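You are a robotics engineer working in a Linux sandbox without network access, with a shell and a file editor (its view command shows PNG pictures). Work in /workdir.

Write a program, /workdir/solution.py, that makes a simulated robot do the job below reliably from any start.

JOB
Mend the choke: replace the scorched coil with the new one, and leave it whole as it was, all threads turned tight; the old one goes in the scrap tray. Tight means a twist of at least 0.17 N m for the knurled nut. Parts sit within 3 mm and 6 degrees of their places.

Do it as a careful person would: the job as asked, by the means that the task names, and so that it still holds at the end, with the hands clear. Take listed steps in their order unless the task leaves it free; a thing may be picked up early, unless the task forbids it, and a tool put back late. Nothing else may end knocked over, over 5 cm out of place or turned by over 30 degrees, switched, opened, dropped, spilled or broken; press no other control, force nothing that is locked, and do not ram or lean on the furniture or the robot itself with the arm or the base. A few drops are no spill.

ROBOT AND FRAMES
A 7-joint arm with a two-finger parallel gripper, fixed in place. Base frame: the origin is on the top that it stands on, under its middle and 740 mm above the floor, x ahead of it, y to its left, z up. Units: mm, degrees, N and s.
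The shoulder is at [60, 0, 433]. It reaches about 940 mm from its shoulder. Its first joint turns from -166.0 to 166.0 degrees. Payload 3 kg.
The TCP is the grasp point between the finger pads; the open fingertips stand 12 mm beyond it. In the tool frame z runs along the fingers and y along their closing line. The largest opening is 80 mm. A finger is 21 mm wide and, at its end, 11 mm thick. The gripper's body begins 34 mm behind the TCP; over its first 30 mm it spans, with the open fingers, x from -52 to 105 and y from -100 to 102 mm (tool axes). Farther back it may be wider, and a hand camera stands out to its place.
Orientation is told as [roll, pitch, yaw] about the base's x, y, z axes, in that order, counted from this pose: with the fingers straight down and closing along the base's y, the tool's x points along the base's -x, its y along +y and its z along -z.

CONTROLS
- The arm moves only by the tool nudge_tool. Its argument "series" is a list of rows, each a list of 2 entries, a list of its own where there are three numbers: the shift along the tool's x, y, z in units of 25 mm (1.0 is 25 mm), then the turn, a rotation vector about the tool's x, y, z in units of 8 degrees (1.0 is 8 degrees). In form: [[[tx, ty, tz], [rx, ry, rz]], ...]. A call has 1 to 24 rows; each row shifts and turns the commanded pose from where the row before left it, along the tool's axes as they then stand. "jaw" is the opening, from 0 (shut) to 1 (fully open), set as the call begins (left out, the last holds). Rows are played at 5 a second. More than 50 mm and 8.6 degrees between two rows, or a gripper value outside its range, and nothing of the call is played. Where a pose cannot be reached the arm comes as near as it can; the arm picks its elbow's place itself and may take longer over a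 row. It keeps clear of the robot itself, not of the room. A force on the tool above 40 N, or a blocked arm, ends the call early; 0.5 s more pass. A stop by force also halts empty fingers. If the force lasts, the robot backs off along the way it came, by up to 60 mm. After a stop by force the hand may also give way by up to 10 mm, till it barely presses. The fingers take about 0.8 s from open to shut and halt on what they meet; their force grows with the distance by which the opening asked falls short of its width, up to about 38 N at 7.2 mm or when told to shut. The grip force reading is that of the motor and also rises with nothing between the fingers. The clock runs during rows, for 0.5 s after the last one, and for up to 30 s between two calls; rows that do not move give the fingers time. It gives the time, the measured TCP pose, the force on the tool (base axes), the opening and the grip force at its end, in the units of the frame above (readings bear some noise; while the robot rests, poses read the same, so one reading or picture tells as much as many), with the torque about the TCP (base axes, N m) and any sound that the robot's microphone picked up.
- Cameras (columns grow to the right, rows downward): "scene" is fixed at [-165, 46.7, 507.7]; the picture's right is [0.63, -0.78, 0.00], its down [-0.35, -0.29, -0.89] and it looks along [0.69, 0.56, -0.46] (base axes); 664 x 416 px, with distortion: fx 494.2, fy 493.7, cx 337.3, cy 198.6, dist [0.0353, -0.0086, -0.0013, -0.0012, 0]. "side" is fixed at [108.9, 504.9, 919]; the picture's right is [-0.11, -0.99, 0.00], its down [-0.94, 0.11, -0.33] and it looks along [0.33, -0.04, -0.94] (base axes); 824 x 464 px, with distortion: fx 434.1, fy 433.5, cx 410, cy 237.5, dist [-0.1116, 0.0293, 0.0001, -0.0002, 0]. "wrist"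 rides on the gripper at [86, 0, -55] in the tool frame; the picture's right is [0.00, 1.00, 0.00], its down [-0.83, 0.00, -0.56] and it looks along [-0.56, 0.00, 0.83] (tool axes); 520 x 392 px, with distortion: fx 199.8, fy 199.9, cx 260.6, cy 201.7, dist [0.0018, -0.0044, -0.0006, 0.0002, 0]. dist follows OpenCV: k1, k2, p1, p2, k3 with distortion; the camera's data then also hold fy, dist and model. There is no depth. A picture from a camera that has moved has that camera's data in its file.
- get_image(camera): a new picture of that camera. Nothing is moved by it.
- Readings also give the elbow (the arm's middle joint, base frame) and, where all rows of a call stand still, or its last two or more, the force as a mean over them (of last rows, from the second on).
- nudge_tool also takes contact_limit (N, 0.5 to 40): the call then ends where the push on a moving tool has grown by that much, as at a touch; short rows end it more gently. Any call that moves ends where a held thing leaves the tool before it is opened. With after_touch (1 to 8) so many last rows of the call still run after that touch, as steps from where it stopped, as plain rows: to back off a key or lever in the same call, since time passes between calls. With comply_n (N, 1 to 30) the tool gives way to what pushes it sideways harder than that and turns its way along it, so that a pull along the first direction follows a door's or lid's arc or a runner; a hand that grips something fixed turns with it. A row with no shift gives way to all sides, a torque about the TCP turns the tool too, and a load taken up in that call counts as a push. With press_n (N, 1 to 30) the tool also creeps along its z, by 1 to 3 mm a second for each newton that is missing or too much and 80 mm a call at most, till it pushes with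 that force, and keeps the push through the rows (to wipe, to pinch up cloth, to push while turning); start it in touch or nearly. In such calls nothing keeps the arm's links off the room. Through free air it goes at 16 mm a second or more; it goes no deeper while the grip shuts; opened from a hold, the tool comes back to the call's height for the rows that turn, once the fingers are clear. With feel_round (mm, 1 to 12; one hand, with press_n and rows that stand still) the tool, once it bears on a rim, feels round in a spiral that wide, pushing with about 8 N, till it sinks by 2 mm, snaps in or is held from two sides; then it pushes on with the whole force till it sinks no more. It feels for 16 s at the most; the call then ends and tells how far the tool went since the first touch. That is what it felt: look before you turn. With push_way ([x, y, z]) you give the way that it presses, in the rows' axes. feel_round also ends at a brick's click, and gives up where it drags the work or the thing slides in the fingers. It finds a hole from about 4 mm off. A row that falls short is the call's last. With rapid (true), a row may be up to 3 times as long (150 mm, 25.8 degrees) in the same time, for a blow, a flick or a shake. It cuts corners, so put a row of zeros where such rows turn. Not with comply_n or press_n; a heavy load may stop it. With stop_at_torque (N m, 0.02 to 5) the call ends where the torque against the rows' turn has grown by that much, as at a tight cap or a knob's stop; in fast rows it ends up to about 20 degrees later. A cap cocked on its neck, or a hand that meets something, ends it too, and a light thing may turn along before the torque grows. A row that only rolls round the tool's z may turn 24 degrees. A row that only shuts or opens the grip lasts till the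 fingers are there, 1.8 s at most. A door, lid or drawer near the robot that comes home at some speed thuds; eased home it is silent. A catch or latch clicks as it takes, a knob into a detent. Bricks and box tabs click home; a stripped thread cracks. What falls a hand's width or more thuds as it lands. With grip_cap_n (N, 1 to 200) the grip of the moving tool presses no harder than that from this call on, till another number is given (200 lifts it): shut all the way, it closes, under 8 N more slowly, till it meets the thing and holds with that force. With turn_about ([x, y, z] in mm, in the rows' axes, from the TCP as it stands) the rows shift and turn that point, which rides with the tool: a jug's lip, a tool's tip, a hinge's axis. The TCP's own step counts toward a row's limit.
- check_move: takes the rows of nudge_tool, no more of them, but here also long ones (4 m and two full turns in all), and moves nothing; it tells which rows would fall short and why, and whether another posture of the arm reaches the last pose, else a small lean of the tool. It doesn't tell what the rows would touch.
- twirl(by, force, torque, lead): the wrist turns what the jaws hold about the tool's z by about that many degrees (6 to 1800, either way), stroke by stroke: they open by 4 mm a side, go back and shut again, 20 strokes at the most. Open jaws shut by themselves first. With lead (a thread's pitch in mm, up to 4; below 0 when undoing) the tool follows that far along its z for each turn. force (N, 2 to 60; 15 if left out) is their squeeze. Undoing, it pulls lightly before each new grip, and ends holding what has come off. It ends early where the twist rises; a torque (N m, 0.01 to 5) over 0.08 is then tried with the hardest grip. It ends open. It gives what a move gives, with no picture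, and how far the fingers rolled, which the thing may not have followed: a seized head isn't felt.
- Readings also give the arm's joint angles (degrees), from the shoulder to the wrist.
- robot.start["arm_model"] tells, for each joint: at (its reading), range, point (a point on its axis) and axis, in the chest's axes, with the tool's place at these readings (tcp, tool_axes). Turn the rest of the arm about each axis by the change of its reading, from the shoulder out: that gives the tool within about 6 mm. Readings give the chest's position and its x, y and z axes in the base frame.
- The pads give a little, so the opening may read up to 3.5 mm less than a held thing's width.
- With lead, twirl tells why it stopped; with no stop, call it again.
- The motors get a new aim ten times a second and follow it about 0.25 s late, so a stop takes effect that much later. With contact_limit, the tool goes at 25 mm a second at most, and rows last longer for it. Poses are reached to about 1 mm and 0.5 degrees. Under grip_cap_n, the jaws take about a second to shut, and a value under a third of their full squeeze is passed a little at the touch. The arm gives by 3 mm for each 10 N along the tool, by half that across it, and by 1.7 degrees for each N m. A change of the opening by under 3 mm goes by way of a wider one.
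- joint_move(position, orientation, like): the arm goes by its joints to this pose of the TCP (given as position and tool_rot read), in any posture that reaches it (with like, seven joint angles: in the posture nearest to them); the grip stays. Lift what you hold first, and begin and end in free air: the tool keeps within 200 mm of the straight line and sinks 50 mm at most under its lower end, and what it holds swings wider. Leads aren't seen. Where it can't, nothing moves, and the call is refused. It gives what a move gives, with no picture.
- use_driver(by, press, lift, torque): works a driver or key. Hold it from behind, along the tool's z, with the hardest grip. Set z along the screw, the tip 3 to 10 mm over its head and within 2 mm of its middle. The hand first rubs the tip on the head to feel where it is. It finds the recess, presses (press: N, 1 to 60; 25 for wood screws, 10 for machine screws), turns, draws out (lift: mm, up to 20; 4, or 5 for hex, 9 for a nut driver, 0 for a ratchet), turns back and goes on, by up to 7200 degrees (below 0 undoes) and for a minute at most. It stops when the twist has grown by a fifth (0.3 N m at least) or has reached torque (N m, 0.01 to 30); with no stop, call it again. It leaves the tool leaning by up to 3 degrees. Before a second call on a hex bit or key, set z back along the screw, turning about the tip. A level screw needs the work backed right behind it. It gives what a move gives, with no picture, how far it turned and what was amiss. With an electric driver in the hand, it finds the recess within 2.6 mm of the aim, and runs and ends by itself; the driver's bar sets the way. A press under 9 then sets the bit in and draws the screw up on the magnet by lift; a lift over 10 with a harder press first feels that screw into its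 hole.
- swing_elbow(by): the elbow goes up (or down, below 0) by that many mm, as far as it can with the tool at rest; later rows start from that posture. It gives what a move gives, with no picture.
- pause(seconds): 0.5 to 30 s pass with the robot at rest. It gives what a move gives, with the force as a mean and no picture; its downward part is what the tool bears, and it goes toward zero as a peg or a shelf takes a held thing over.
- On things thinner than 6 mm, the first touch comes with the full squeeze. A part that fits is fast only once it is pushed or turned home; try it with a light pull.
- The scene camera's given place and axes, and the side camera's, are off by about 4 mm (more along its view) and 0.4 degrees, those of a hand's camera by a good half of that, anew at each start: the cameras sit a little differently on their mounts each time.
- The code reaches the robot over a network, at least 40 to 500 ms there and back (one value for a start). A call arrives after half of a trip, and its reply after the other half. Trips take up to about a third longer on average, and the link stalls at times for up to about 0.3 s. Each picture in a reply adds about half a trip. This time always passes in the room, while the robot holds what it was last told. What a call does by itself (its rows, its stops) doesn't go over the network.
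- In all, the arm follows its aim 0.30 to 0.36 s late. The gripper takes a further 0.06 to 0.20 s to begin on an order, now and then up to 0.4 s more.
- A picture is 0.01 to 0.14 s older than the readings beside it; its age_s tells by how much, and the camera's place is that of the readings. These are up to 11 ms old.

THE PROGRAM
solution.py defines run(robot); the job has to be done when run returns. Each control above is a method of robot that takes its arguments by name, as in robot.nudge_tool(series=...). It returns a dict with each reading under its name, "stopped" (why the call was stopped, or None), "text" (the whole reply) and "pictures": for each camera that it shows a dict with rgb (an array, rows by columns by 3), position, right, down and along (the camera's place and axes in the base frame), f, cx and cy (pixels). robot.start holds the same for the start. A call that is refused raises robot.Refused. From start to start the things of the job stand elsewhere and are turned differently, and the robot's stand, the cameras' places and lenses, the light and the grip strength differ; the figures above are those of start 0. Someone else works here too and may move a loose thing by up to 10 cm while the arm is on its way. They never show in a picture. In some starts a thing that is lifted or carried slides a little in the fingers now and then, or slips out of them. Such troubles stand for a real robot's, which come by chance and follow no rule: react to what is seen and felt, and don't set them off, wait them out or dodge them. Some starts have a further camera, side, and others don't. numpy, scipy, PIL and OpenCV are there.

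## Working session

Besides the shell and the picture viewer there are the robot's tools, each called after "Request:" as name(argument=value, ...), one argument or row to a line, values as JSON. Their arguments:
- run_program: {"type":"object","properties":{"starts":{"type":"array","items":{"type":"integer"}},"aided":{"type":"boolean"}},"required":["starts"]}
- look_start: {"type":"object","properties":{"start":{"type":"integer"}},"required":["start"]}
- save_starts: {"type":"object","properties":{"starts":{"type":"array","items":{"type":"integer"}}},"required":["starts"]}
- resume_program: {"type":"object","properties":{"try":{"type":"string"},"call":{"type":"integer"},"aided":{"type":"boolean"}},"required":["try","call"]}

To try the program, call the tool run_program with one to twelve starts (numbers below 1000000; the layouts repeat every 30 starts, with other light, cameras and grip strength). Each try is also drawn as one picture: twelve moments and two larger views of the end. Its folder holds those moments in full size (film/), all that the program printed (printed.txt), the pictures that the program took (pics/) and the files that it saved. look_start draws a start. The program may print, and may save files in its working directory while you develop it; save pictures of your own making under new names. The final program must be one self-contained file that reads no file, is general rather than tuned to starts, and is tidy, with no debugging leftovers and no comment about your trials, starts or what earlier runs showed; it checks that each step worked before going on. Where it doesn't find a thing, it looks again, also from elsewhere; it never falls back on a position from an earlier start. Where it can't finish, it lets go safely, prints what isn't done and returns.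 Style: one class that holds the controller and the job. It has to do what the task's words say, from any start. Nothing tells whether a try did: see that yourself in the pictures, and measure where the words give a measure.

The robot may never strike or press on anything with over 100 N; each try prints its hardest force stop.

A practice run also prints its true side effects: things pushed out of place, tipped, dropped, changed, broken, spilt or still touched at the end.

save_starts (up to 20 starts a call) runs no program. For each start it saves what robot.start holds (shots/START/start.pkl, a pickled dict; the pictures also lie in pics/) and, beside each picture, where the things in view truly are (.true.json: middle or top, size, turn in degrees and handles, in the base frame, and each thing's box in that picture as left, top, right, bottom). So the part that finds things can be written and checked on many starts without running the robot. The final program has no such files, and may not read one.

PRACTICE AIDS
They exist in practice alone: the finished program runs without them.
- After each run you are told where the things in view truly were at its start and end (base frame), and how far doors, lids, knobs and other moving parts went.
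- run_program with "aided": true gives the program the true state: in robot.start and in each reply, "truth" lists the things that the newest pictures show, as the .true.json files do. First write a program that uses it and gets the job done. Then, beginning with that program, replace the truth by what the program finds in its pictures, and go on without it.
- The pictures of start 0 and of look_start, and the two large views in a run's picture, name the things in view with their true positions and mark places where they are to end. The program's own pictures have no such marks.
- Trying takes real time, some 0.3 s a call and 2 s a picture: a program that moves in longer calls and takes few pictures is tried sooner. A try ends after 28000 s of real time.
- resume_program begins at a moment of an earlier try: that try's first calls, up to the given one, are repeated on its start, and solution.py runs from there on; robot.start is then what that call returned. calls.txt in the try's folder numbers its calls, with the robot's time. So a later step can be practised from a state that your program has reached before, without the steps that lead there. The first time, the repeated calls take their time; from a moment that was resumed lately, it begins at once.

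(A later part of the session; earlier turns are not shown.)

```bash
cd /workdir && sed -n 420,860p dev/p4_job.py
```

```text
                           3, 2 + reach // 100)
        if self.choke is not None:
            facing = heading(self.choke)
            poses = [self.choke] + [upright(spot(pose), facing + wrap(heading(pose) - facing, 180))
                                    for pose in poses]
        fits = [fit(views, body, pose, (5, 5, 0, 0, 0, 3), (), mount_slack) for pose in poses]
        best = max(fits, key=lambda found: found.score + 0.03 * (found is fits[0]))
        return best if best.score > 0.38 and best.count > 250 else None

    def check_choke(self, view):
        """A setback, and a new study, if the picture does not show the choke where it was."""
        found = self.search_choke([view], spot(self.choke), 125)
        if found:
            feet = apply(inverse(self.choke) @ found.pose, STUD_FEET)
            if np.abs(feet - STUD_FEET).max() <= 2.5:
                return
        self.study_choke()
        raise Setback("the choke was not where it had been")

    def weigh_up(self, part, views, pose, slack):
        """Fit a part; its score is nil unless enough of it shows, in the right colour, and clear
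        of the bench and of the other things."""
        others = [(place, solid) for place, solid in self.scene(part) if not solid.hollow]
        found = fit(views, placed(part.solids), pose, slack, others)
        inner = apply(found.pose, part.face - 4 * UP)
        sunk = apply(found.pose, part.points)[:, 2].min() < -4.5 or (
            part is not self.tray and hidden(inner, inner + 0.01 * UP, others).mean() > 0.3)
        face = apply(found.pose, part.face)
        if sunk or found.count < 40 or not part.tint(*colour_at(views, face)):
            found.score = 0.0
        return found

    def see(self, part, views, centre, reach):
        """Find a part that stands on the bench within reach of a point."""
        tray = part is self.tray
        yaws = [0] if part.round else range(0, 90 if tray else 180, 3)
        poses = candidates(views, placed(part.solids), [(np.eye(4), yaws)], centre, reach,
                           3 if tray else 2, 6, part.tint)
        if part.place == "bench":
            poses.append(part.pose)
        slack = (6, 6, 0, 0, 0, 0 if part.round else 4)
        taken = relief_of(self.scene(part)) > 6
        fits = [self.weigh_up(part, views, pose, slack) for pose in poses
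                if tray or not look_up(taken, spot(pose))]
        fits = [found for found in fits if found.score > (0.3 if tray else 0.42)]
        if not fits:
            return False
        best = max(fits, key=lambda found: (
            found.score - 0.0007 * min(apart(spot(found.pose), centre), 150)))
        part.pose, part.place = best.pose, "bench"
        return True

    def locate(self, part, views, centre, reach, *guesses):
        """The best fits, at different places, of a part that may have come to rest in any way.
        Close by it may lie on anything; what has rolled far is down on the bench.  Glints can
        mislead as to how a round part lies, so those get a second search."""
        relief = relief_of(self.scene(part))
        support = np.minimum(spread(relief, part.length / 2) + 3, 115 if reach < 200 else 5)
        limits = np.dstack([relief - part.width / 2, support])
        slack = (4, 4, 4, 10, 10, 0) if part.round else (4, 4, 4, 10, 3, 3)
        beyond = room(self.bench | self.free)

        def search(centre, reach):
            poses = candidates(views, placed(part.solids), attitudes(part), centre, reach, 2.5, 25,
                               part.tint, limits)
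            poses += [pose for pose in (self.seat_of(part), *guesses)
                      if apart(spot(pose), centre) < reach + 15]
            fits = [self.weigh_up(part, views, pose, slack) for pose in poses]
            best = []
            for found in sorted(fits, key=merit, reverse=True):
                point = spot(found.pose)
                if (merit(found) > 0.2 and look_up(beyond, point) < 15
                        and all(apart(point, spot(other.pose)) > 25 for other in best)):
                    best.append(found)
            return best[:3]

        fits = search(centre, reach)
        if part.round:
            fits = [max([found, *search(spot(found.pose), 20)], key=merit) for found in fits]
        return sorted(fits, key=lambda found: (
            -merit(found) - 0.15 * look_up(self.free, spot(found.pose))))

    def settle(self, part, pose):
        """Note where a part has been found."""
        pose = min(alike(part, pose), key=tilt)
        lowest = apply(pose, part.points)[:, 2].min()
        part.pose, part.place = raised(pose, -lowest if lowest < 2 else 1), "astray"
        if tilt(pose) < 6 and lowest < 2 and pose[2, 3] < 3:
            part.pose, part.place = upright(at_height(spot(pose), 0), heading(pose)), "bench"
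        elif tilt(pose) < (8 if part.round else 3) and self.off_seat(part, part.pose) < 3.5:
            part.place = "seat"

    def on_seat(self, part, views):
        slack = (2, 2, 2, 0, 0, 0) if part.round else (2, 2, 2, 0, 2, 1)
        found = self.weigh_up(part, views, self.seat_of(part), slack)
        return found.score > 0.35 and self.off_seat(part, found.pose) < 3

    def look_over(self, point, height):
        """Pictures all round from as nearly above a point as the hand can turn freely."""
        clear = self.bench & (radius(GRID) > 330) & (radius(GRID) < 800 - height / 4)
        spots = GRID[clear & ((room(~self.free) > 100) | (height >= OVER_ALL))]
        nearest = spots[np.linalg.norm(spots - at_height(point, 0), axis=1).argmin()]
        return self.look_round(at_height(nearest, height), bearing(nearest) + 5)

    def hunt(self, part):
        """Look for a lost part from above where it last was, then from further up and off."""
        last = apply(part.pose, part.waist)
        stations = [(last, 165, 140), (last, OVER_ALL, 330), (last, 200, 180)]
        stations += [(around(520, np.clip(bearing(last) + side, -100, 95), 0), OVER_ALL, 350)
                     for side in (0, 40, -40)]
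        doubtful = []
        for centre, height, reach in stations:
            views = self.look_over(centre, height)
            for found in self.locate(part, views, centre, reach):
                point = apply(found.pose, part.waist)
                if height > 165 or apart(point, centre) > 70:
                    if merit(found) < (0.25 if height > 165 else 0.3):
                        continue
                    views = self.look_over(point, 165)
                    closer = self.locate(part, views, point, 30, found.pose)
                    found = max(closer, key=merit, default=None)
                if found and merit(found) > 0.38:
                    self.settle(part, found.pose)
                    return self.recheck_near(part, views)
                if found and merit(found) > 0.3:
                    doubtful.append(found)
        if not doubtful:
            raise RuntimeError(f"the {part.name} is nowhere to be seen")
        self.settle(part, min(doubtful, key=lambda found: apart(spot(found.pose), last)).pose)

    def recheck_near(self, part, views):
        """A part that fell or was dragged may have knocked its neighbours aside."""
        for other in self.parts:
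            near = 60 + (part.length + other.length) / 2
            if (other.place == "bench" and other is not part
                    and apart(spot(other.pose), spot(part.pose)) < near):
                self.see(other, views, spot(other.pose), 50)

    def first_bearing(self):
        """Toward the reddest spot in the first pictures, which is likely to be the tray."""
        redness = np.zeros(GRID.shape[:2], np.float32)
        for picture in self.robot.start["pictures"].values():
            view = view_of(picture)
            where = project(view, GRID + UP * 15)
            r, g, _ = sample(view.image, where, border=cv2.BORDER_CONSTANT).T
            redness += (r > 1.6 * g + 10).T
        redness = cv2.GaussianBlur(redness, (0, 0), 30 / CELL) * (radius(GRID) < 850)
        return float(bearing(GRID.reshape(-1, 3)[redness.argmax()])) if redness.any() else 0.0

    def survey(self):
        """Look all round from above until the choke, the new coil and the tray are found."""
        self.rise(390)
        first = self.first_bearing()
        for towards in np.clip(first + np.array([0, 50, -50, 100, -100]), -100, 95):
            self.swing(around(410, towards, 390))
            views = self.look_round(spot(self.aim), self.yaw())
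            self.views += views
            centre = around(500, towards, 0)
            found = self.choke is None and self.search_choke(views, centre, 400, MOUNT_SLACK)
            if found:
                self.choke = found.pose
                self.reseat_camera(found.mount, self.views)
            if self.choke is not None:
                wanted = [part for part in (self.tray, self.new_coil) if part.place == "lost"]
                if all([self.see(part, views, centre, 450) for part in wanted]):
                    return
        raise RuntimeError("the choke, the new coil and the tray were not all found")

    def study_choke(self):
        """Look at the choke from above and then from several sides: this places it, and the camera
        on the hand.  Parts that were put back may sit a little off, so they are left out."""
        for side in (0, 180, 90):
            point = at_height(spot(self.choke), OVER_ALL)
            yaw = self.nearest_yaw(point, self.yaw() + side + np.array([0, 70]))
            self.travel(hand_at(point, yaw))
            overview = self.look()
            found = self.search_choke([overview], spot(self.choke), 200)
            if found:
                break
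        else:
            raise Setback("the choke is not where it was")
        self.choke = found.pose
        views = self.look_round(at_height(spot(self.choke), 175), heading(self.choke))
        put_back = [part for part in self.parts if part.pose is not None and part.place == "seat"]
        covers = [(self.seat_of(part), solid) for part in put_back for solid in part.solids]
        found = fit(views, self.assembly(*put_back), self.choke, (5, 5, 0, 0, 0, 3), covers,
                    MOUNT_SLACK, spans=(14, 8, 4, 2.5))
        if found.score < 0.42:
            raise Setback("the choke does not look the same from all sides")
        self.choke = found.pose
        self.views += [overview, *views]
        self.reseat_camera(found.mount, self.views)
        return views

    def scorched_leg(self, views):
        """The index of the coil whose winding is darkest, as seen from the choke's long sides."""
        sideways = [view for view in views
                    if abs(wrap(heading(view.tool) - heading(self.choke), 180)) > 45]
        winding = ray(np.arange(0, 360, 15))[:, None] * 22 + np.outer([6, 12, 18, 24], UP)

        def brightness(coil, view):
            points = apply(self.choke, winding.reshape(-1, 3) + coil.seat)
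            return colour_at([view], points[~hidden(points, spot(view.camera), self.scene())])[0]

        return int(np.argmin([max(brightness(coil, view) for view in sideways)
                              for coil in self.coils]))

    # -------------------------------------------------------------------------------- planning

    def seat_yaws(self, part):
        """Bars are held lengthwise, and the same way round each time; rings and coils askew,
        which keeps the camera off the studs."""
        point = spot(self.seat_of(part))
        if part.threaded:
            return [float(bearing(point) + ROLL_RANGE[1])]
        for sides in ([part.facing], (35, 145, 215, 325) if part.round else (0, 180)):
            yaws = [heading(self.choke) + side for side in sides if side is not None]
            yaws = [float(unwound(point, yaw)) for yaw in yaws if roll_left(point, yaw) >= 0]
            if yaws:
                return yaws

    def booked(self, part, rim=CLUTTER):
        """The relief, with the other parts' places and the room that the fingers need there."""
        relief = self.relief(part, rim)
        for other in self.parts:
            pose = other.pose if other.place == "bench" else other.park
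            if other is not part and other is not self.tray and pose is not None:
                area = stamp(patch(pose, other.length, other.width))
                area |= stamp(patch(pose, 22, other.width + 30))
                relief = np.maximum(relief, area * np.float32(other.height))
        return relief

    def parking_costs(self, part, in_hand, feet, yaw, reliefs):
        """What speaks against standing a part at these points.  There should be room for the
        next grip too: the usual one or, till the part is upright, one that leans either way."""
        hand = standing(part, in_hand, UP * 0, yaw)
        hands = [(np.inf, hand)]
        if righting(in_hand)[1] > 20:
            hands += [(200, leaning(spot(hand), yaw, pitch)) for pitch in LEAN_RANGE[:, 1]]
        elif not np.allclose(in_hand, inverse(part.grip), atol=0.1):
            hands += [(500, upright(UP * 0, yaw) @ part.grip)]
        own = apply(hand @ in_hand, part.points[::4])
        edge = look_up(room(~self.bench), feet[:, None] + own).min(1)
        cost = np.where(edge < 14, np.inf, 3 * np.maximum(45 - edge, 0))
        for tried in part.tried:
            cost += 160 * (np.linalg.norm((feet - spot(tried))[:, :2], axis=1) < 40)
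        cost[roll_left(feet, yaw) < 12 + 0.5 * np.linalg.norm(lean_of(hand))] = np.inf
        for most, pose in hands:
            points = np.vstack([own, apply(pose, underside(part.width + 14, 12))])
            points[:, 2] = np.maximum(points[:, 2] - 3, 0.5)
            cost[overreach(pose, feet) > 0] += most
            for price, relief in reliefs:
                left = np.isfinite(cost)
                clash = overlap(relief, feet[left, None] + points) > 0
                cost[left] += np.where(clash, min(price, most), 0)
        return cost

    def lanes(self, part):
        """Where the bars that come off after a part will pass while it lies on the bench."""
        lanes = np.zeros(GRID.shape[:2], np.uint8)
        for bar in self.bars:
            if bar.park is not None and bar.seat[2] < part.seat[2]:
                ends = [patch(pose, bar.length, bar.width + 30)
                        for pose in (self.seat_of(bar), bar.park)]
                cv2.fillConvexPoly(lanes, cv2.convexHull(cells(np.vstack(ends))), 5)
        return lanes

    def plan_parking(self, part, in_hand, origin, yaws):
        """A clear spot on the bench near the origin, with a clear way to it and little turning;
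        None if there is none."""
        relief = self.booked(part)
        reliefs = [(price, spread(relief, by)) for price, by in ((np.inf, 5), (120, 10), (50, 20))]
        reliefs += [(300, spread(self.booked(part, TALL), 10)), (250, self.lanes(part))]
        feet = GRID[::2, ::2][(self.bench & (relief == 0))[::2, ::2]]
        feet = feet[(radius(feet) > 280) & (radius(feet) < 750)]
        cost = np.linalg.norm(feet - at_height(origin, 0), axis=1)
        cost += 3 * np.abs(radius(feet) - radius(feet).clip(330, 660))
        others = relief_of(self.loose(part)) > 16
        for blocked, wanted, price in ((~self.free, 100, 4), (others, 50, 2)):
            way = look_up(room(blocked), np.linspace(origin, feet, 12))
            cost += price * np.maximum(min(way[0, 0], wanted) - way.min(0), 0)
        best = (np.inf, None)
        for yaw in yaws[0] + np.array(sorted(range(0, 360, 15), key=lambda by: abs(wrap(by)))):
            turning = np.min([np.abs(unwound(feet, yaw) - other) for other in yaws], axis=0)
            total = cost + 0.8 * turning
            near = total < best[0]
            if near.any():
                total = total[near] + self.parking_costs(part, in_hand, feet[near], yaw, reliefs)
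                if total.min() < best[0]:
                    best = (total.min(), upright(feet[near][total.argmin()], yaw))
        return best[1]

    def plan_layout(self, ring):
        """Places for all that comes off.  The last bar to come off gets the nearest one, so that
        nothing is carried over the others; on a crowded bench the longest goes first."""
        for bars in (self.bars[::-1], self.bars):
            parts = [*bars, ring, *self.nuts]
            for part in parts:
                part.park = None
            for part in parts:
                part.park = self.plan_parking(part, inverse(part.grip), spot(self.seat_of(part)),
                                              self.seat_yaws(part))
            if all(part.park is not None for part in parts):
                return
        raise RuntimeError("there is no room on the bench for the parts")

    def find_parking(self, part, in_hand, hand):
        """Keep a part's place if it suits this grip, or else take another; False if none does."""
        if part.park is not None:
            foot, yaw, reliefs = spot(part.park), heading(part.park), [(np.inf, self.booked(part))]
            if self.parking_costs(part, in_hand, foot[None], yaw, reliefs)[0] <= 150:
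                return True
        park = self.plan_parking(part, in_hand, spot(hand), [yaw_of(hand)])
        if park is not None:
            part.park = park
        return park is not None

    def plan_grasp(self, part):
        """The grasp that is clear of other things and does most to get the part upright, or None.
        A makeshift one needs a place where the part can be put down again."""
        relief, wide = self.relief(part, 0), spread(self.relief(part, TALL), 10)
        usual = heading(part.park) if part.park is not None else self.yaw()
        options = []
        for grasp in grasps(part):
            points = apply(grasp.hand, underside(round(grasp.width) + 14))
            lift = max(overlap(relief, points) + 1.5, 0)
            hand = grasp.hand = raised(grasp.hand, lift)
            grasp.price += (2 * righting(inverse(hand) @ grasp.pose)[1]
                            + 20 * (overlap(wide, points) > lift)
                            + 0.04 * abs(wrap(yaw_of(hand) - usual)) + failures(part, hand))
            if lift <= grasp.leeway and grasp.price < 600 and not overreach(hand):
                options.append(grasp)
        for grasp in sorted(options, key=lambda grasp: grasp.price)[:4]:
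            in_hand = inverse(grasp.hand) @ grasp.pose
            if grasp.kind == "usual" or self.find_parking(part, in_hand, grasp.hand):
                return grasp
        return None

    def fingertips(self, part, tips, yaws, reliefs):
        """The poses of the shut fingers, with their end at one of these points (best the first),
        that are least in the way, and a price for each."""
        options = []
        for tip, yaw, pitch in product(tips, yaws, range(-30, 46, 15)):
            if roll_left(tip, yaw) > 25:
                hand = reachable(leaning(tip + 12 * UP, yaw, pitch))
                hand[:3, 3] += tip - apply(hand, [-10 * np.sign(pitch), 0, 12])
                points = apply(hand, underside(0))
                hard, soft = (max(overlap(relief, points), 0) for relief in reliefs)
                price = 0.6 * (180 - tilt(hand)) + apart(tip, tips[0]) + failures(part, hand)
                if hard < 30 and overreach(hand) < 3:
                    options.append((price + 10 * hard + min(soft, 40), hand))
        return sorted(options, key=lambda option: option[0])[:6]

    def crowding(self, part, shifts):
        """What would speak against gripping a part after each of these shifts."""
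        relief, waist = spread(self.relief(part, 0), 5), apply(part.pose, part.waist)
        cost = np.full(shifts.shape[:-1], 300.0)
        options = list(grasps(part))
        for grasp in options[::1 + len(options) // 250]:
            highest = raised(grasp.hand, grasp.leeway - 1.5)
            points = apply(highest, underside(round(grasp.width) + 14, 10))
            better = (cost > grasp.price) & (overreach(grasp.hand, shifts) == 0)
            clear = overlap(relief, shifts[better][:, None] + points) <= 0
            cost[better] = np.where(clear, grasp.price, cost[better])
        cost -= 0.7 * np.minimum(look_up(room(relief > waist[2]), waist + shifts), 90)
        return cost + 3 * np.maximum(40 - look_up(room(~self.bench), waist + shifts), 0)

    def plan_drag(self, part):
        """How the shut fingers can bring a part to where they get round it: by pressing on its top,
        which works best across a bar, or by pushing from behind."""
        reliefs = [self.relief(part, 0), spread(self.relief(part, TALL), 10)]
        own, waist = apply(part.pose, part.points), apply(part.pose, part.waist)
        on_top = self.fingertips(part, tops(part), range(0, 360, 15), reliefs)
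        ways, lengths = np.arange(0, 360, 15), np.arange(0, 151, 10)
        shifts = lengths[:, None] * ray(heading(part.pose) + ways)[:, None]
        costs = self.crowding(part, shifts)
        costs = (costs + np.roll(costs, 1, 1) + np.roll(costs, 2, 1)) / 3 + 0.3 * lengths
        costs[:, :3] = np.inf
        best = Record(cost=np.inf)
        for way, steps, cost in zip(ways, shifts, costs):
            facing = heading(part.pose) + way
            lengthwise = 1 if part.threaded else abs(ray(way)[0]) * (not part.round)
            options = [(price + 20 + 90 * lengthwise, hand, 0) for price, hand in on_top]
            if part.round or way % 90 == 0:
                behind = waist + ray(facing) * (((own - waist) @ ray(facing)).min() - 20)
                tip = at_height(behind, own[:, 2].min() + 3)
                pushers = self.fingertips(part, [tip], facing + np.arange(0, 360, 90), reliefs)
                options += [(price, hand, 8) for price, hand in pushers]
            mark = upright(waist, facing)
            for price, hand, gap in options:
                points = np.vstack([own + UP, apply(hand, underside(0))])
                clashes = (look_up(reliefs[0], steps[:, None] + points) > points[:, 2]).sum(1)
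                blocked = (clashes > clashes[0] + 2) | (overreach(hand, steps) > 3)
                total = cost + price + failures(part, mark) + 250 * np.maximum.accumulate(blocked)
                if total.min() < best.cost:
                    best = Record(cost=total.min(), hand=hand, mark=mark, gap=gap,
                                  shift=steps[total.argmin()])
        if best.cost == np.inf:
            raise RuntimeError(f"the {part.name} lies where the fingers cannot get at it")
        part.tried += [best.hand, best.mark]
        return best

    def plan_scrapping(self, coil, foot):
        """The hand's pose that stands the held coil in the tray, clear of the things round it and
        with the camera clear of the robot."""
        relief = spread(self.relief(self.tray), 15)
        hands = [reachable(standing(coil, self.in_hand, foot, yaw))
                 for yaw in self.yaw() + np.arange(0, 360, 15) if roll_left(foot, yaw) > 10]
        return min(hands, key=lambda hand: (
            abs(yaw_of(hand) - self.yaw()) + 5 * failures(coil, hand)
            + 20 * max(overlap(relief, apply(hand, underside(58, 10))), 0)
            + 4 * max(220 - radius(spot(hand @ self.mount)), 0)))

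    def nuts_in_reach(self, centres, yaw, spare=0):
        reach = np.array([radius(centres + ray(yaw) * x) for x in STUDS])
        return (reach.min(0) >= NUT_REACH[0] + spare) & (reach.max(0) <= NUT_REACH[1] - spare)

    def plan_slide(self):
        """Two poses of the choke, after a swing about one end and after a straight shift, that
        bring both nuts within reach by a short and clear way."""
        low, high = room(~self.bench | (relief_of(self.loose()) > 0)), room(~self.free)
        rim = loop(rectangle(240, 84), 0)[::3, :3]
        least = min(look_up(low, apply(self.choke, rim)).min(), 14)
        best = (np.inf, None)
        for end, twist in product((-120, 120), range(-60, 61, 10)):
            swing = [pivoted(self.choke, [end, 0, 0], UP * by) for by in np.linspace(0, twist, 6)]
            origin, facing = spot(swing[-1]), heading(swing[-1])
            goals = plan_grid(origin, 160, 8).reshape(-1, 3)
            goals = goals[self.nuts_in_reach(goals, facing, 12)]
            if len(goals) and all(look_up(low, apply(pose, rim)).min() >= least for pose in swing):
                shifts, outline = (goals - origin)[:, None], apply(swing[-1], rim)
                left = np.array([look_up(low, share * shifts + outline).min(1)
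                                 for share in (0.2, 0.4, 0.6, 0.8, 1)])
                headroom = np.min([look_up(high, goals + ray(facing) * x) for x in STUDS], axis=0)
                cost = (np.linalg.norm(goals - origin, axis=1) + 2.5 * abs(twist) + 30 * bool(twist)
                        + 2 * np.maximum(30 - left[-1], 0) + 4 * np.maximum(60 - headroom, 0))
                cost[left.min(0) < least] = np.inf
                if cost.min() < best[0]:
                    best = (cost.min(), [swing[-1], upright(goals[cost.argmin()], facing)])
        if best[1] is None:
            raise RuntimeError("there is no room to bring the nuts within reach")
```

```bash
cd /workdir && sed -n 860,1300p dev/p4_job.py
```

```text
            raise RuntimeError("there is no room to bring the nuts within reach")
        return best[1]

    # -------------------------------------------------------------------------------- handling

    def haul(self, way, along):
        """Slide the whole choke through these poses by one place on its clamp bar, taking some of
        its weight; a little more on the way out, where the arm sags as it pushes."""
        grips = [hand_at([along, 0, CLAMP_MIDDLE], side) for side in (0, 180)]
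        grip = max(grips, key=lambda grip: min(
            10, *(roll_left(spot(pose @ grip), yaw_of(pose @ grip)) for pose in way))
            - 0.01 * abs(yaw_of(way[0] @ grip) - self.yaw()))
        self.travel(lifted_to(way[0] @ grip, 160), jaw=0.55)
        self.check_choke(self.look())
        self.glide(raised(way[0] @ grip, 30), step=20)
        if self.lower(way[0] @ grip, 6, force=6, fine=4):
            raise Setback("the fingers met something beside the clamp bar")
        self.set_jaw(0)
        if abs(self.reading["opening"] - 24) > 4:
            raise Setback("the fingers missed the clamp bar")
        lift = 11 if radius(spot(way[-1] @ grip)) > radius(spot(self.aim)) else 9
        gripped, poses = self.tool(), route(self.aim, raised(way[0] @ grip, 9), 3)
        for pose in way[1:]:
            poses += route(poses[-1], raised(pose @ grip, lift), 6)
        self.play(poses)
        self.move(lifted_to(self.aim, CLAMP_MIDDLE), 3)
        moved = self.tool() @ inverse(gripped) @ self.choke
        self.choke = upright(at_height(spot(moved), 0), heading(moved))
        self.set_jaw(44)
        self.rise(160)
        self.study_choke()

    def slide(self, goal):
        """Swing the choke by the end that has further to go, and then shift it by its middle."""
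        twist = wrap(heading(goal) - heading(self.choke))
        if abs(twist) > 4:
            ways = np.linalg.norm(apply(goal, STUD_FEET) - apply(self.choke, STUD_FEET), axis=1)
            side = np.sign(ways[1] - ways[0])
            self.haul([pivoted(self.choke, [-120 * side, 0, 0], UP * by)
                       for by in np.linspace(0, twist + np.sign(twist), 9)], 65 * side)
        shift = spot(goal) - spot(self.choke)
        if np.linalg.norm(shift) > 6:
            way = [self.choke, frame(shift + 4 * shift / np.linalg.norm(shift)) @ self.choke]
            places = np.arange(-45, 46, 15)
            reach = radius([apply(pose, np.outer(places, [1, 0, 0])) for pose in way])
            cost = np.abs(places) + 10 * np.abs(reach - reach.clip(320, 765)).sum(0)
            self.haul(way, places[cost.argmin()])

    def bring_in_reach(self):
        if not self.nuts_in_reach(spot(self.choke), heading(self.choke)):
            for goal in self.plan_slide():
                self.trail.append(self.choke)
                self.slide(goal)
            if not self.nuts_in_reach(spot(self.choke), heading(self.choke)):
                raise Setback("the choke did not slide all the way")

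    def slide_back(self):
        """Return the choke along the way it came."""
        while len(self.trail) > 1:
            self.slide(self.trail[-1])
            self.trail.pop()
        for home in self.trail * 3:
            self.slide(home)
        if any(apart(spot(self.choke), spot(home)) > 25 for home in self.trail):
            raise Setback("the choke did not slide all the way")

    def close_on(self, part, hand, least, most):
        """Go down round a part and grip it; its width should be between two values."""
        if not self.lower(hand, 4, force=5):
            self.home_in(hand)
        elif self.aim[2, 3] > hand[2, 3] + 3:
            raise Setback(f"the fingers came down on something at the {part.name}")
        self.set_jaw(0)
        if not least - 3 < self.reading["opening"] < most + 1.8:
            raise Setback(f"the fingers did not close on the {part.name}")

    def take(self, part, hand, pose):
        """Note how a part lies in the hand; the pads have centred and squared it."""
        self.in_hand = inverse(hand) @ pose
        self.in_hand[::2, 3] = spot(inverse(self.tool()) @ pose)[::2]
        self.held, self.held_width, part.place = part, self.reading["opening"], "hand"
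        self.held_as_usual = True

    def release(self, place):
        part = self.held
        part.pose, part.place, self.held = self.tool() @ self.in_hand, place, None
        self.set_jaw(self.held_width + 14)

    def foot_height(self):
        return apply(self.tool() @ self.in_hand, self.held.points)[:, 2].min()

    def reach_for_seated(self, part, yaw):
        """Hover over a part on the choke, check that all is in place, and grip it."""
        pose = upright(spot(self.seat_of(part)), yaw)
        self.travel(lifted_to(pose @ part.grip, 160), jaw=(part.width + 14) / 80)
        self.check_choke(self.look())
        self.close_on(part, pose @ part.grip, part.width, part.width)
        return pose

    def lift_off(self, part):
        wanted = self.yaw() if part.park is None else unwound(spot(part.park), heading(part.park))
        yaw = min(self.seat_yaws(part), key=lambda yaw: abs(yaw - wanted))
        pose = self.reach_for_seated(part, yaw)
        self.take(part, pose @ part.grip, pose)
        part.facing = round(yaw - heading(self.choke))
        if not self.move(raised(self.aim, part.entry - part.seat[2] + 8), 5, contact_limit=20):
            raise Setback(f"the {part.name} is stuck")

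    def nut_is_fast(self):
        """Try the gripped nut with a light pull, and go back if it holds."""
        start, height = self.aim, self.reading["position"][2]
        self.move(raised(start, 5), 2.5)
        self.play([self.aim] * 3)
        pull = -self.reading.get("mean force", self.reading["force"])[2]
        fast = pull > 3.5 or self.reading["position"][2] < height + 1.2
        if fast:
            self.move(start, 4)
        return fast

    def unscrew(self, nut):
        stroke = np.ptp(ROLL_RANGE)
        yaw = self.seat_yaws(nut)[0] - stroke
        self.reach_for_seated(nut, yaw)
        for _ in range(14):
            self.roll(stroke, lead=min(stroke / 360, THREAD - nut.off), jaw=0)
            nut.off = min(nut.off + stroke / 360, THREAD)
            if abs(self.reading["opening"] - nut.width) > 3:
                raise Setback("the fingers lost the nut")
            if nut.off == THREAD and not self.nut_is_fast():
                self.take(nut, self.tool(), self.tool() @ inverse(nut.grip))
                self.glide(raised(self.aim, 20), step=5)
                return
            self.roll(yaw - self.yaw(), jaw=(nut.width + 12) / 80)
        raise RuntimeError("a nut does not come off")

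    def drag(self, part):
        """Move a part out from where the fingers cannot get round it."""
        plan = self.plan_drag(part)
        part.place = "lost"
        self.travel(lifted_to(plan.hand, max(plan.hand[2, 3] + 60, OVER_CHOKE)), jaw=0)
        self.lower(raised(plan.hand, 0 if plan.gap else -8), 14, force=4)
        if abs(self.aim[2, 3] - plan.hand[2, 3]) < 5:
            push = dict(press_n=10, push_way=(-self.aim[2, :3]).round(4).tolist())
            if plan.gap:
                push = dict(contact_limit=15)
            self.play([self.aim] * 5, **push)
            stroke = plan.shift * (1 + plan.gap / np.linalg.norm(plan.shift))
            self.move(frame(stroke) @ self.aim, 5, **push)
            part.pose = frame(plan.shift) @ part.pose
        self.glide(raised(self.aim, 20), step=5)
        raise Setback(f"the fingers cannot get round the {part.name}")

    def look_closely(self, part, grasp):
        """Correct a grasp of a part on the bench by a picture from just above it."""
        if not self.see(part, [self.look()], spot(grasp.pose), 130):
            part.place = "lost"
            raise Setback(f"the {part.name} is not where it was")
        pose = min(alike(part, part.pose), key=lambda pose: np.abs(pose - grasp.pose)[:3, :3].max())
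        if part.round:
            pose = frame(spot(pose), grasp.pose[:3, :3])
        change = pose @ inverse(grasp.pose)
        if apart(spot(pose), spot(grasp.pose)) > 12 or abs(heading(change)) > 8:
            raise Setback(f"the {part.name} had moved")
        grasp.hand, grasp.pose = change @ grasp.hand, pose

    def pick_up(self, part):
        grasp = self.plan_grasp(part)
        if grasp is None:
            self.drag(part)
        part.tried.append(grasp.hand)
        self.travel(raised(grasp.hand, 85), jaw=min((grasp.width + 14) / 80, 1))
        if part.place == "bench":
            self.look_closely(part, grasp)
        part.place = "lost"
        least = part.height if grasp.kind == "rough" else grasp.width
        self.close_on(part, grasp.hand, least, grasp.width)
        self.take(part, grasp.hand, grasp.pose)
        self.held_as_usual = grasp.kind == "usual"
        if not self.move(raised(self.aim, 25), 5, contact_limit=15):
            self.release("lost")
            raise Setback(f"the {part.name} is caught")
        if self.held_as_usual:
            part.tried.pop()

    def take_up(self, part):
        """Get a part into the fingers, wherever it is."""
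        if part.place == "lost":
            self.hunt(part)
        if part.place == "seat":
            remove = self.unscrew if part.threaded else self.lift_off
            remove(part)
        elif part.place != "hand":
            self.pick_up(part)

    def set_down(self, foot, yaw):
        """Lower the held part until it stands; True if that is at the expected height.  One that is
        held anyhow may hang askew, so it is pressed flat."""
        goal = standing(self.held, self.in_hand, foot, yaw)
        if self.aim[2, 3] > goal[2, 3] + 50:
            self.glide(raised(goal, 42), step=20)
        touched = self.lower(raised(goal, -8), 17)
        if touched and not self.held_as_usual and self.foot_height() > foot[2] + 5:
            self.move(goal, 2, contact_limit=8)
        return touched and abs(self.foot_height() - foot[2]) < (8.5 if self.held_as_usual else 25)

    def set_aside(self):
        """Stand the held part on the bench.  After a makeshift grip that is a setback, since the
        part has to be looked at and taken anew."""
        part = self.held
        if not self.find_parking(part, self.in_hand, self.aim):
            raise RuntimeError(f"there is no room on the bench for the {part.name}")
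        foot, yaw = spot(part.park), heading(part.park)
        try:
            self.carry(standing(part, self.in_hand, foot, yaw))
            if not self.set_down(foot, yaw):
                self.held_as_usual = False
                raise Setback(f"the bench is not clear for the {part.name}")
        except Setback:
            if self.held:
                part.tried.append(part.park)
            raise
        if not self.held_as_usual:
            self.release("lost")
            raise Setback(f"the {part.name} needs a new grip")
        self.release("bench")
        part.pose = upright(at_height(spot(part.pose), 0), heading(part.pose))

    def is_down(self):
        """Whether the held part is on its seat.  One that seems a little high may only have slid
        in the fingers, which a picture tells."""
        part, seat = self.held, self.seat_of(self.held)
        high = self.foot_height() - seat[2, 3]
        if not 3 < high < 10:
            return abs(high) <= 3
        views, slack = [self.look()], (1, 1, 0.7, 0, 0, 0.3)
        down, up = (fit(views, placed(part.solids), pose, slack, self.scene(), spans=(4, 2.5))
                    for pose in (seat, lifted_to(seat, part.entry)))
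        return down.score > max(up.score, 0.3)

    def insert(self):
        """Put the held part over its posts and down on its seat."""
        part = self.held
        part.off = THREAD * part.threaded
        foot = spot(self.seat_of(part))
        yaw = min(self.seat_yaws(part), key=lambda yaw: abs(yaw - self.yaw()))
        self.carry(standing(part, self.in_hand, foot, yaw))
        for along, across, twist in ATTEMPTS[:3 if part.round else None]:
            shift = ray(yaw) * along + ray(yaw + 90) * across
            goal = standing(part, self.in_hand, foot + shift, yaw + twist)
            entry = raised(goal, part.entry - foot[2])
            self.glide(raised(entry, 10), step=10)
            self.home_in(raised(entry, 10))
            touched = self.lower(raised(entry, -4), 10, force=2, fine=1)
            if not touched or self.foot_height() < part.entry - 2.5:
                touched = self.lower(raised(goal, -8), 15, force=6)
            if not touched:
                break
            if part.round and self.foot_height() > foot[2] + 3:
                self.play([self.aim] * 2, press_n=8, feel_round=4)
            if self.is_down():
                return
            self.glide(lifted_to(self.aim, entry[2, 3] + 10), step=5)
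        self.set_aside()
        self.study_choke()
        raise Setback(f"the {part.name} does not go over its posts")

    def turn_nut(self, nut, turns):
        """Run the gripped nut down by so many turns, with a new grip where the roll ends."""
        goal = nut.off - turns
        while nut.off > goal + 0.01:
            low, high = bearing(spot(self.aim)) + np.array(ROLL_RANGE)
            by = min((nut.off - goal) * 360, high - low)
            if self.yaw() - low < by - 1:
                self.roll(30 * ((high - self.yaw() + 1) // 30), jaw=(nut.width + 12) / 80)
                by = min(by, self.yaw() - low + 1)
            before = self.yaw()
            self.roll(-by, lead=-by / 360, jaw=0)
            if abs(self.reading["opening"] - nut.width) > 3 or before - self.yaw() < 1:
                raise Setback("the fingers lost the nut")
            nut.off -= (before - self.yaw()) / 360

    def creep(self, nut, twist):
        """Turn the gripped nut on in small steps until it has twice resisted with this twist, or
        until the pads only slip on it."""
        felt = [0.0]
        while sum(np.array(felt) > twist) < 2 and sum(np.array(felt) > 0.21) < 14:
            if len(felt) > 150:
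                raise RuntimeError("a nut does not get tight")
            if self.yaw() - bearing(spot(self.aim)) < ROLL_RANGE[0] + 8:
                self.roll(270, lead=-0.5, jaw=(nut.width + 12) / 80)
                self.set_jaw(0)
            step = 7 if felt[-1] < 0.1 else 3
            self.roll(-step)
            nut.off = max(nut.off - step / 360, 0)
            felt.append(self.reading["torque"][2])

    # ------------------------------------------------------------------------------------- job

    def persist(self, step, *arguments):
        """Each step starts from whatever state it finds, so after a setback it is simply redone."""
        for _ in range(20):
            try:
                return step(*arguments)
            except Setback as setback:
                reason = setback
                self.back_off()
        raise RuntimeError(reason)

    def back_off(self):
        """Open the empty fingers and lift them clear."""
        cramped = self.fell_short() and not self.held
        with suppress(Setback):
            if not self.held:
                self.set_jaw(max(self.reading["opening"] + 14, 40))
            self.rise(OVER_CHOKE + 20)
        with suppress(Setback):
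            self.untwist(cramped)

    def fetch(self, part):
        """Get a part into the fingers in the usual way, with a new grip if need be."""
        self.take_up(part)
        if not self.held_as_usual:
            self.set_aside()

    def take_off(self, part):
        self.take_up(part)
        self.set_aside()

    def scrap(self, coil):
        self.fetch(coil)
        for _ in range(3):
            middle = spot(self.tray.pose)
            shift = np.clip(radius(middle).clip(300, 750) - radius(middle), -18, 18)
            foot = around(radius(middle) + shift, bearing(middle), 4)
            hand = self.plan_scrapping(coil, foot)
            self.carry(hand, floor=70)
            if not self.see(self.tray, [self.look()], middle, 130):
                self.set_aside()
                self.see(self.tray, self.look_over(middle, OVER_ALL), middle, 300)
                raise Setback("the tray had moved")
            if apart(spot(self.tray.pose), middle) < 6:
                if not self.set_down(foot, yaw_of(hand)):
                    coil.tried.append(hand)
                    raise Setback("the coil did not reach the tray's floor")
                self.release("tray")
                self.rise(110)
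                if self.weigh_up(coil, [self.look()], coil.pose, (4, 4, 3, 0, 0, 0)).score < 0.3:
                    coil.place = "lost"
                    raise Setback("the coil does not stand in the tray")
                coil.park = None
                return
        raise Setback("the tray does not stay in its place")

    def put_on(self, part):
        if part.place == "lost":
            self.hunt(part)
        if part.place == "seat" and not part.threaded:
            return
        self.fetch(part)
        self.insert()
        if part.threaded:
            part.place, self.held = "seat", None
            self.turn_nut(part, THREAD - 0.3)
            if not self.nut_is_fast():
                self.take(part, self.tool(), self.tool() @ inverse(part.grip))
                raise Setback("the nut has not caught its thread")
            self.set_jaw(part.width + 14)
        else:
            self.release("seat")
            self.rise(160)
            if not self.on_seat(part, [self.look()]):
                part.place = "lost"
                raise Setback(f"the {part.name} is not on its seat")
        part.park = None

    def tighten(self, nut, twist):
        self.reach_for_seated(nut, self.seat_yaws(nut)[0])
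        self.creep(nut, twist)
        self.set_jaw(nut.width + 14)

    def steps(self):
        """The job, step by step; each is named before it is done."""
        yield "finding the choke, the new coil and the tray"
        self.persist(self.survey)
        leg = self.scorched_leg(self.persist(self.study_choke))
        self.bench, self.free = map_bench(self.views, self.scene(), spot(self.choke))
        old_coil, ring = self.coils[leg], self.rings[leg]
        old_coil.name, self.new_coil.seat = "scorched coil", old_coil.seat
        yield "bringing both nuts within reach"
        self.persist(self.bring_in_reach)
        self.plan_layout(ring)
        for part in (*self.nuts, *self.bars, ring):
            yield f"taking off the {part.name}"
            self.persist(self.take_off, part)
        yield "putting the scorched coil in the tray"
        self.persist(self.scrap, old_coil)
        self.persist(self.study_choke)
        for part in (self.new_coil, ring, *reversed(self.bars), *self.nuts):
            yield f"putting on the {part.name}"
            self.persist(self.put_on, part)
        yield "tightening the nuts"
        first, second = self.nuts
        for nut, twist in ((second, 0.12), (first, TIGHT), (second, TIGHT), (first, TIGHT - 0.04)):
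            self.persist(self.tighten, nut, twist)
        yield "sliding the choke back to its place"
        self.persist(self.slide_back)

    def let_go(self):
        """Put down what is held, on the spot if it will go nowhere else, and lift the hand."""
        for _ in range(3):
            with suppress(Setback, RuntimeError):
                if self.held:
                    self.set_aside()
            self.back_off()
        if self.held:
            self.lower(lifted_to(self.aim, 12), 30)
            self.release("lost")
        self.rise(260)

    def run(self):
        doing = None
        try:
            for doing in self.steps():
                pass
            print("The choke is mended and the scorched coil is in the tray.")
        except Exception as trouble:
            print(f"Not done: {doing}, and all that follows it: {trouble}.")
        try:
            self.persist(self.let_go)
        except Exception as trouble:
            print(f"The hand could not be put safely away: {trouble}.")


def run(robot):
    ChokeRepair(robot).run()
```

```bash
cd /workdir && cat /tmp/eq2.py; cat dev/rl.py; cat dev/s.sh; ls runs | tail -15; cat dev/exp_slip.py
```

```text
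import sys
ver=sys.argv[1]
src=open('/workdir/dev/mock.py').read().replace('/workdir/dev/p','/workdir/dev/'+ver+'p')
exec(open('/workdir/dev/loc.py').read().split('if __name__')[0].split('def judge')[0].replace("exec(open('/workdir/dev/mock.py').read())",src))
run='028_start54'
V=rload(run,lambda e:True); V=list(V.values())
# vision, on the recorded pictures
j=state(run,V[12].e); print('first',round(j.first_bearing(),2))
f=j.search_choke(V[:4],around(500,45,0),400,MOUNT_SLACK); print(f and spot(f.pose),f and round(f.score,4))
j=state(run,V[9].e); print('leg',j.scorched_leg(V[4:9]))
b,fr=map_bench(V[:9],j.scene(),spot(j.choke)); print(b.sum(),fr.sum())
for p in (j.tray,j.new_coil): print(j.see(p,V[:4],spot(p.pose),200),spot(p.pose))
for k in range(14,30,9):
    v=V[k]; j=state(run,v.e); j.study_choke=lambda:print('study')
    try: j.check_choke(v); r='ok'
    except Setback: r='setback'
    print(k,r,[bool(j.on_seat(p,[v])) for p in j.bars])
    lost=[p for p in j.parts if p.place=='lost' and p.pose is not None]
    for p in lost:
        F=j.locate(p,[v],apply(p.pose,p.waist),100); print(p.name,[(round(merit(f),4),spot(f.pose)) for f in F])
        if F: j.settle(p,F[0].pose); j.recheck_near(p,[v]); print(p.place)
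# motion
j=setup(run); rng=np.random.default_rng(0)
for k in range(30):
    g=nudged(hand_at(around(rng.uniform(250,820),rng.uniform(-40,90),rng.uniform(20,330)),rng.uniform(0,120)),[0,0,0,*rng.normal(0,8,2),0])
    R=route(j.aim,g,30); j.travel(g); j.roll(20,lead=1,jaw=0); j.roll(-20); print(len(R),spot(j.aim),round(j.yaw(),2),j.robot.rows)
# load the pictures of a traced run:  V=rload('012_start13')
exec(open('/workdir/dev/vt.py').read())
import json,glob
from PIL import Image
SOL={'knurled nut':NUT,'clamp bar':CLAMP,'insulating bar':INSULATOR,'iron yoke':YOKE,'spacer ring':RING,'new coil':COIL,'scorched coil':COIL,'scrap tray':TRAY}
def rload(f,only=None):
    L=pickle.load(open(f'/workdir/runs/{f}/log.pkl','rb')); F=sorted(glob.glob(f'/workdir/runs/{f}/pics/*_wrist.png'))[1:]; V={}
    for e,p in zip(L,F):
        if only and not only(e): continue
        pic=json.load(open(p[:-3]+'json')); pic['rgb']=np.array(Image.open(p).convert('RGB'))
        v=view_of(pic); v.tool=toolpose(e); v.camera=v.tool@e['mount']; mask_hand(v,v.tool,e['opening']); v.e=e; v.file=p
        v.T=[t for t in e['truth'] if 'centre' in t]; V[e['n']]=v
    return V
def crop(v,body,pose,half=45,k=5,others=(),at=None):
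    im=draw(v,body,pose,k,others); c=project(v,apply(pose,[at if at is not None else [0,0,8]]))[0]
    im=cv2.copyMakeBorder(im,*[half*k*2]*4,cv2.BORDER_CONSTANT); x,y=(c*k).astype(int)+half*k
    return (im[max(y,0):y+2*half*k,max(x,0):x+2*half*k]*1.5).clip(0,255).astype(np.uint8)
#!/bin/sh
# summary of runs: s.sh 013
for d in runs/$1_start*; do echo "== $d $(tail -1 $d/log.txt | cut -c1-9) $(grep -c 'press_n' $d/log.txt) feel; $(cat $d/printed.txt | tr '\n' ' ' | cut -c1-200)"; grep -n '!!' $d/log.txt | sed 's/InterruptedError //; s/  */ /g' | cut -c1-130 | head -${2:-8}; done
033_start34
034_start34
035_start34
036_start34
037_start34
038_start60
038_start61
038_start62
038_start63
038_start64
038_start65
038_start66
038_start67
038_start68
038_start69

# ---- practice only: let some parts fall on their way, to exercise the recovery
_carry=ChokeRepair.carry; _n=[0]; _R=[None]
def _c(self,goal,floor=30):
    if _R[0] is None:
        _R[0]=np.random.default_rng(int(abs(self.robot.start['position'][0])*10)+SALT); _R.append(set(_R[0].choice(16,DROPS,replace=False).tolist()))
    rng=_R[0]
    if not self.held_as_usual: return _carry(self,goal,floor)
    _n[0]+=1
    if _n[0]-1 not in _R[1]: return _carry(self,goal,floor)
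    got=[]; self.sweep=lambda poses,**k: got.extend(poses); _carry(self,goal,floor); del self.sweep
    k=int(rng.integers(1,max(2,len(got)-1))); self.sweep(got[:k])
    say('INDUCED',self.held.name,apply(inverse(self.choke),spot(self.tool()@self.in_hand)))
    self.play(got[k:k+2] or [self.aim],jaw=(self.held_width+5)/80); self.set_jaw(0); self.check_hold()
    raise Setback('induced drop did not happen')
ChokeRepair.carry=_c
```

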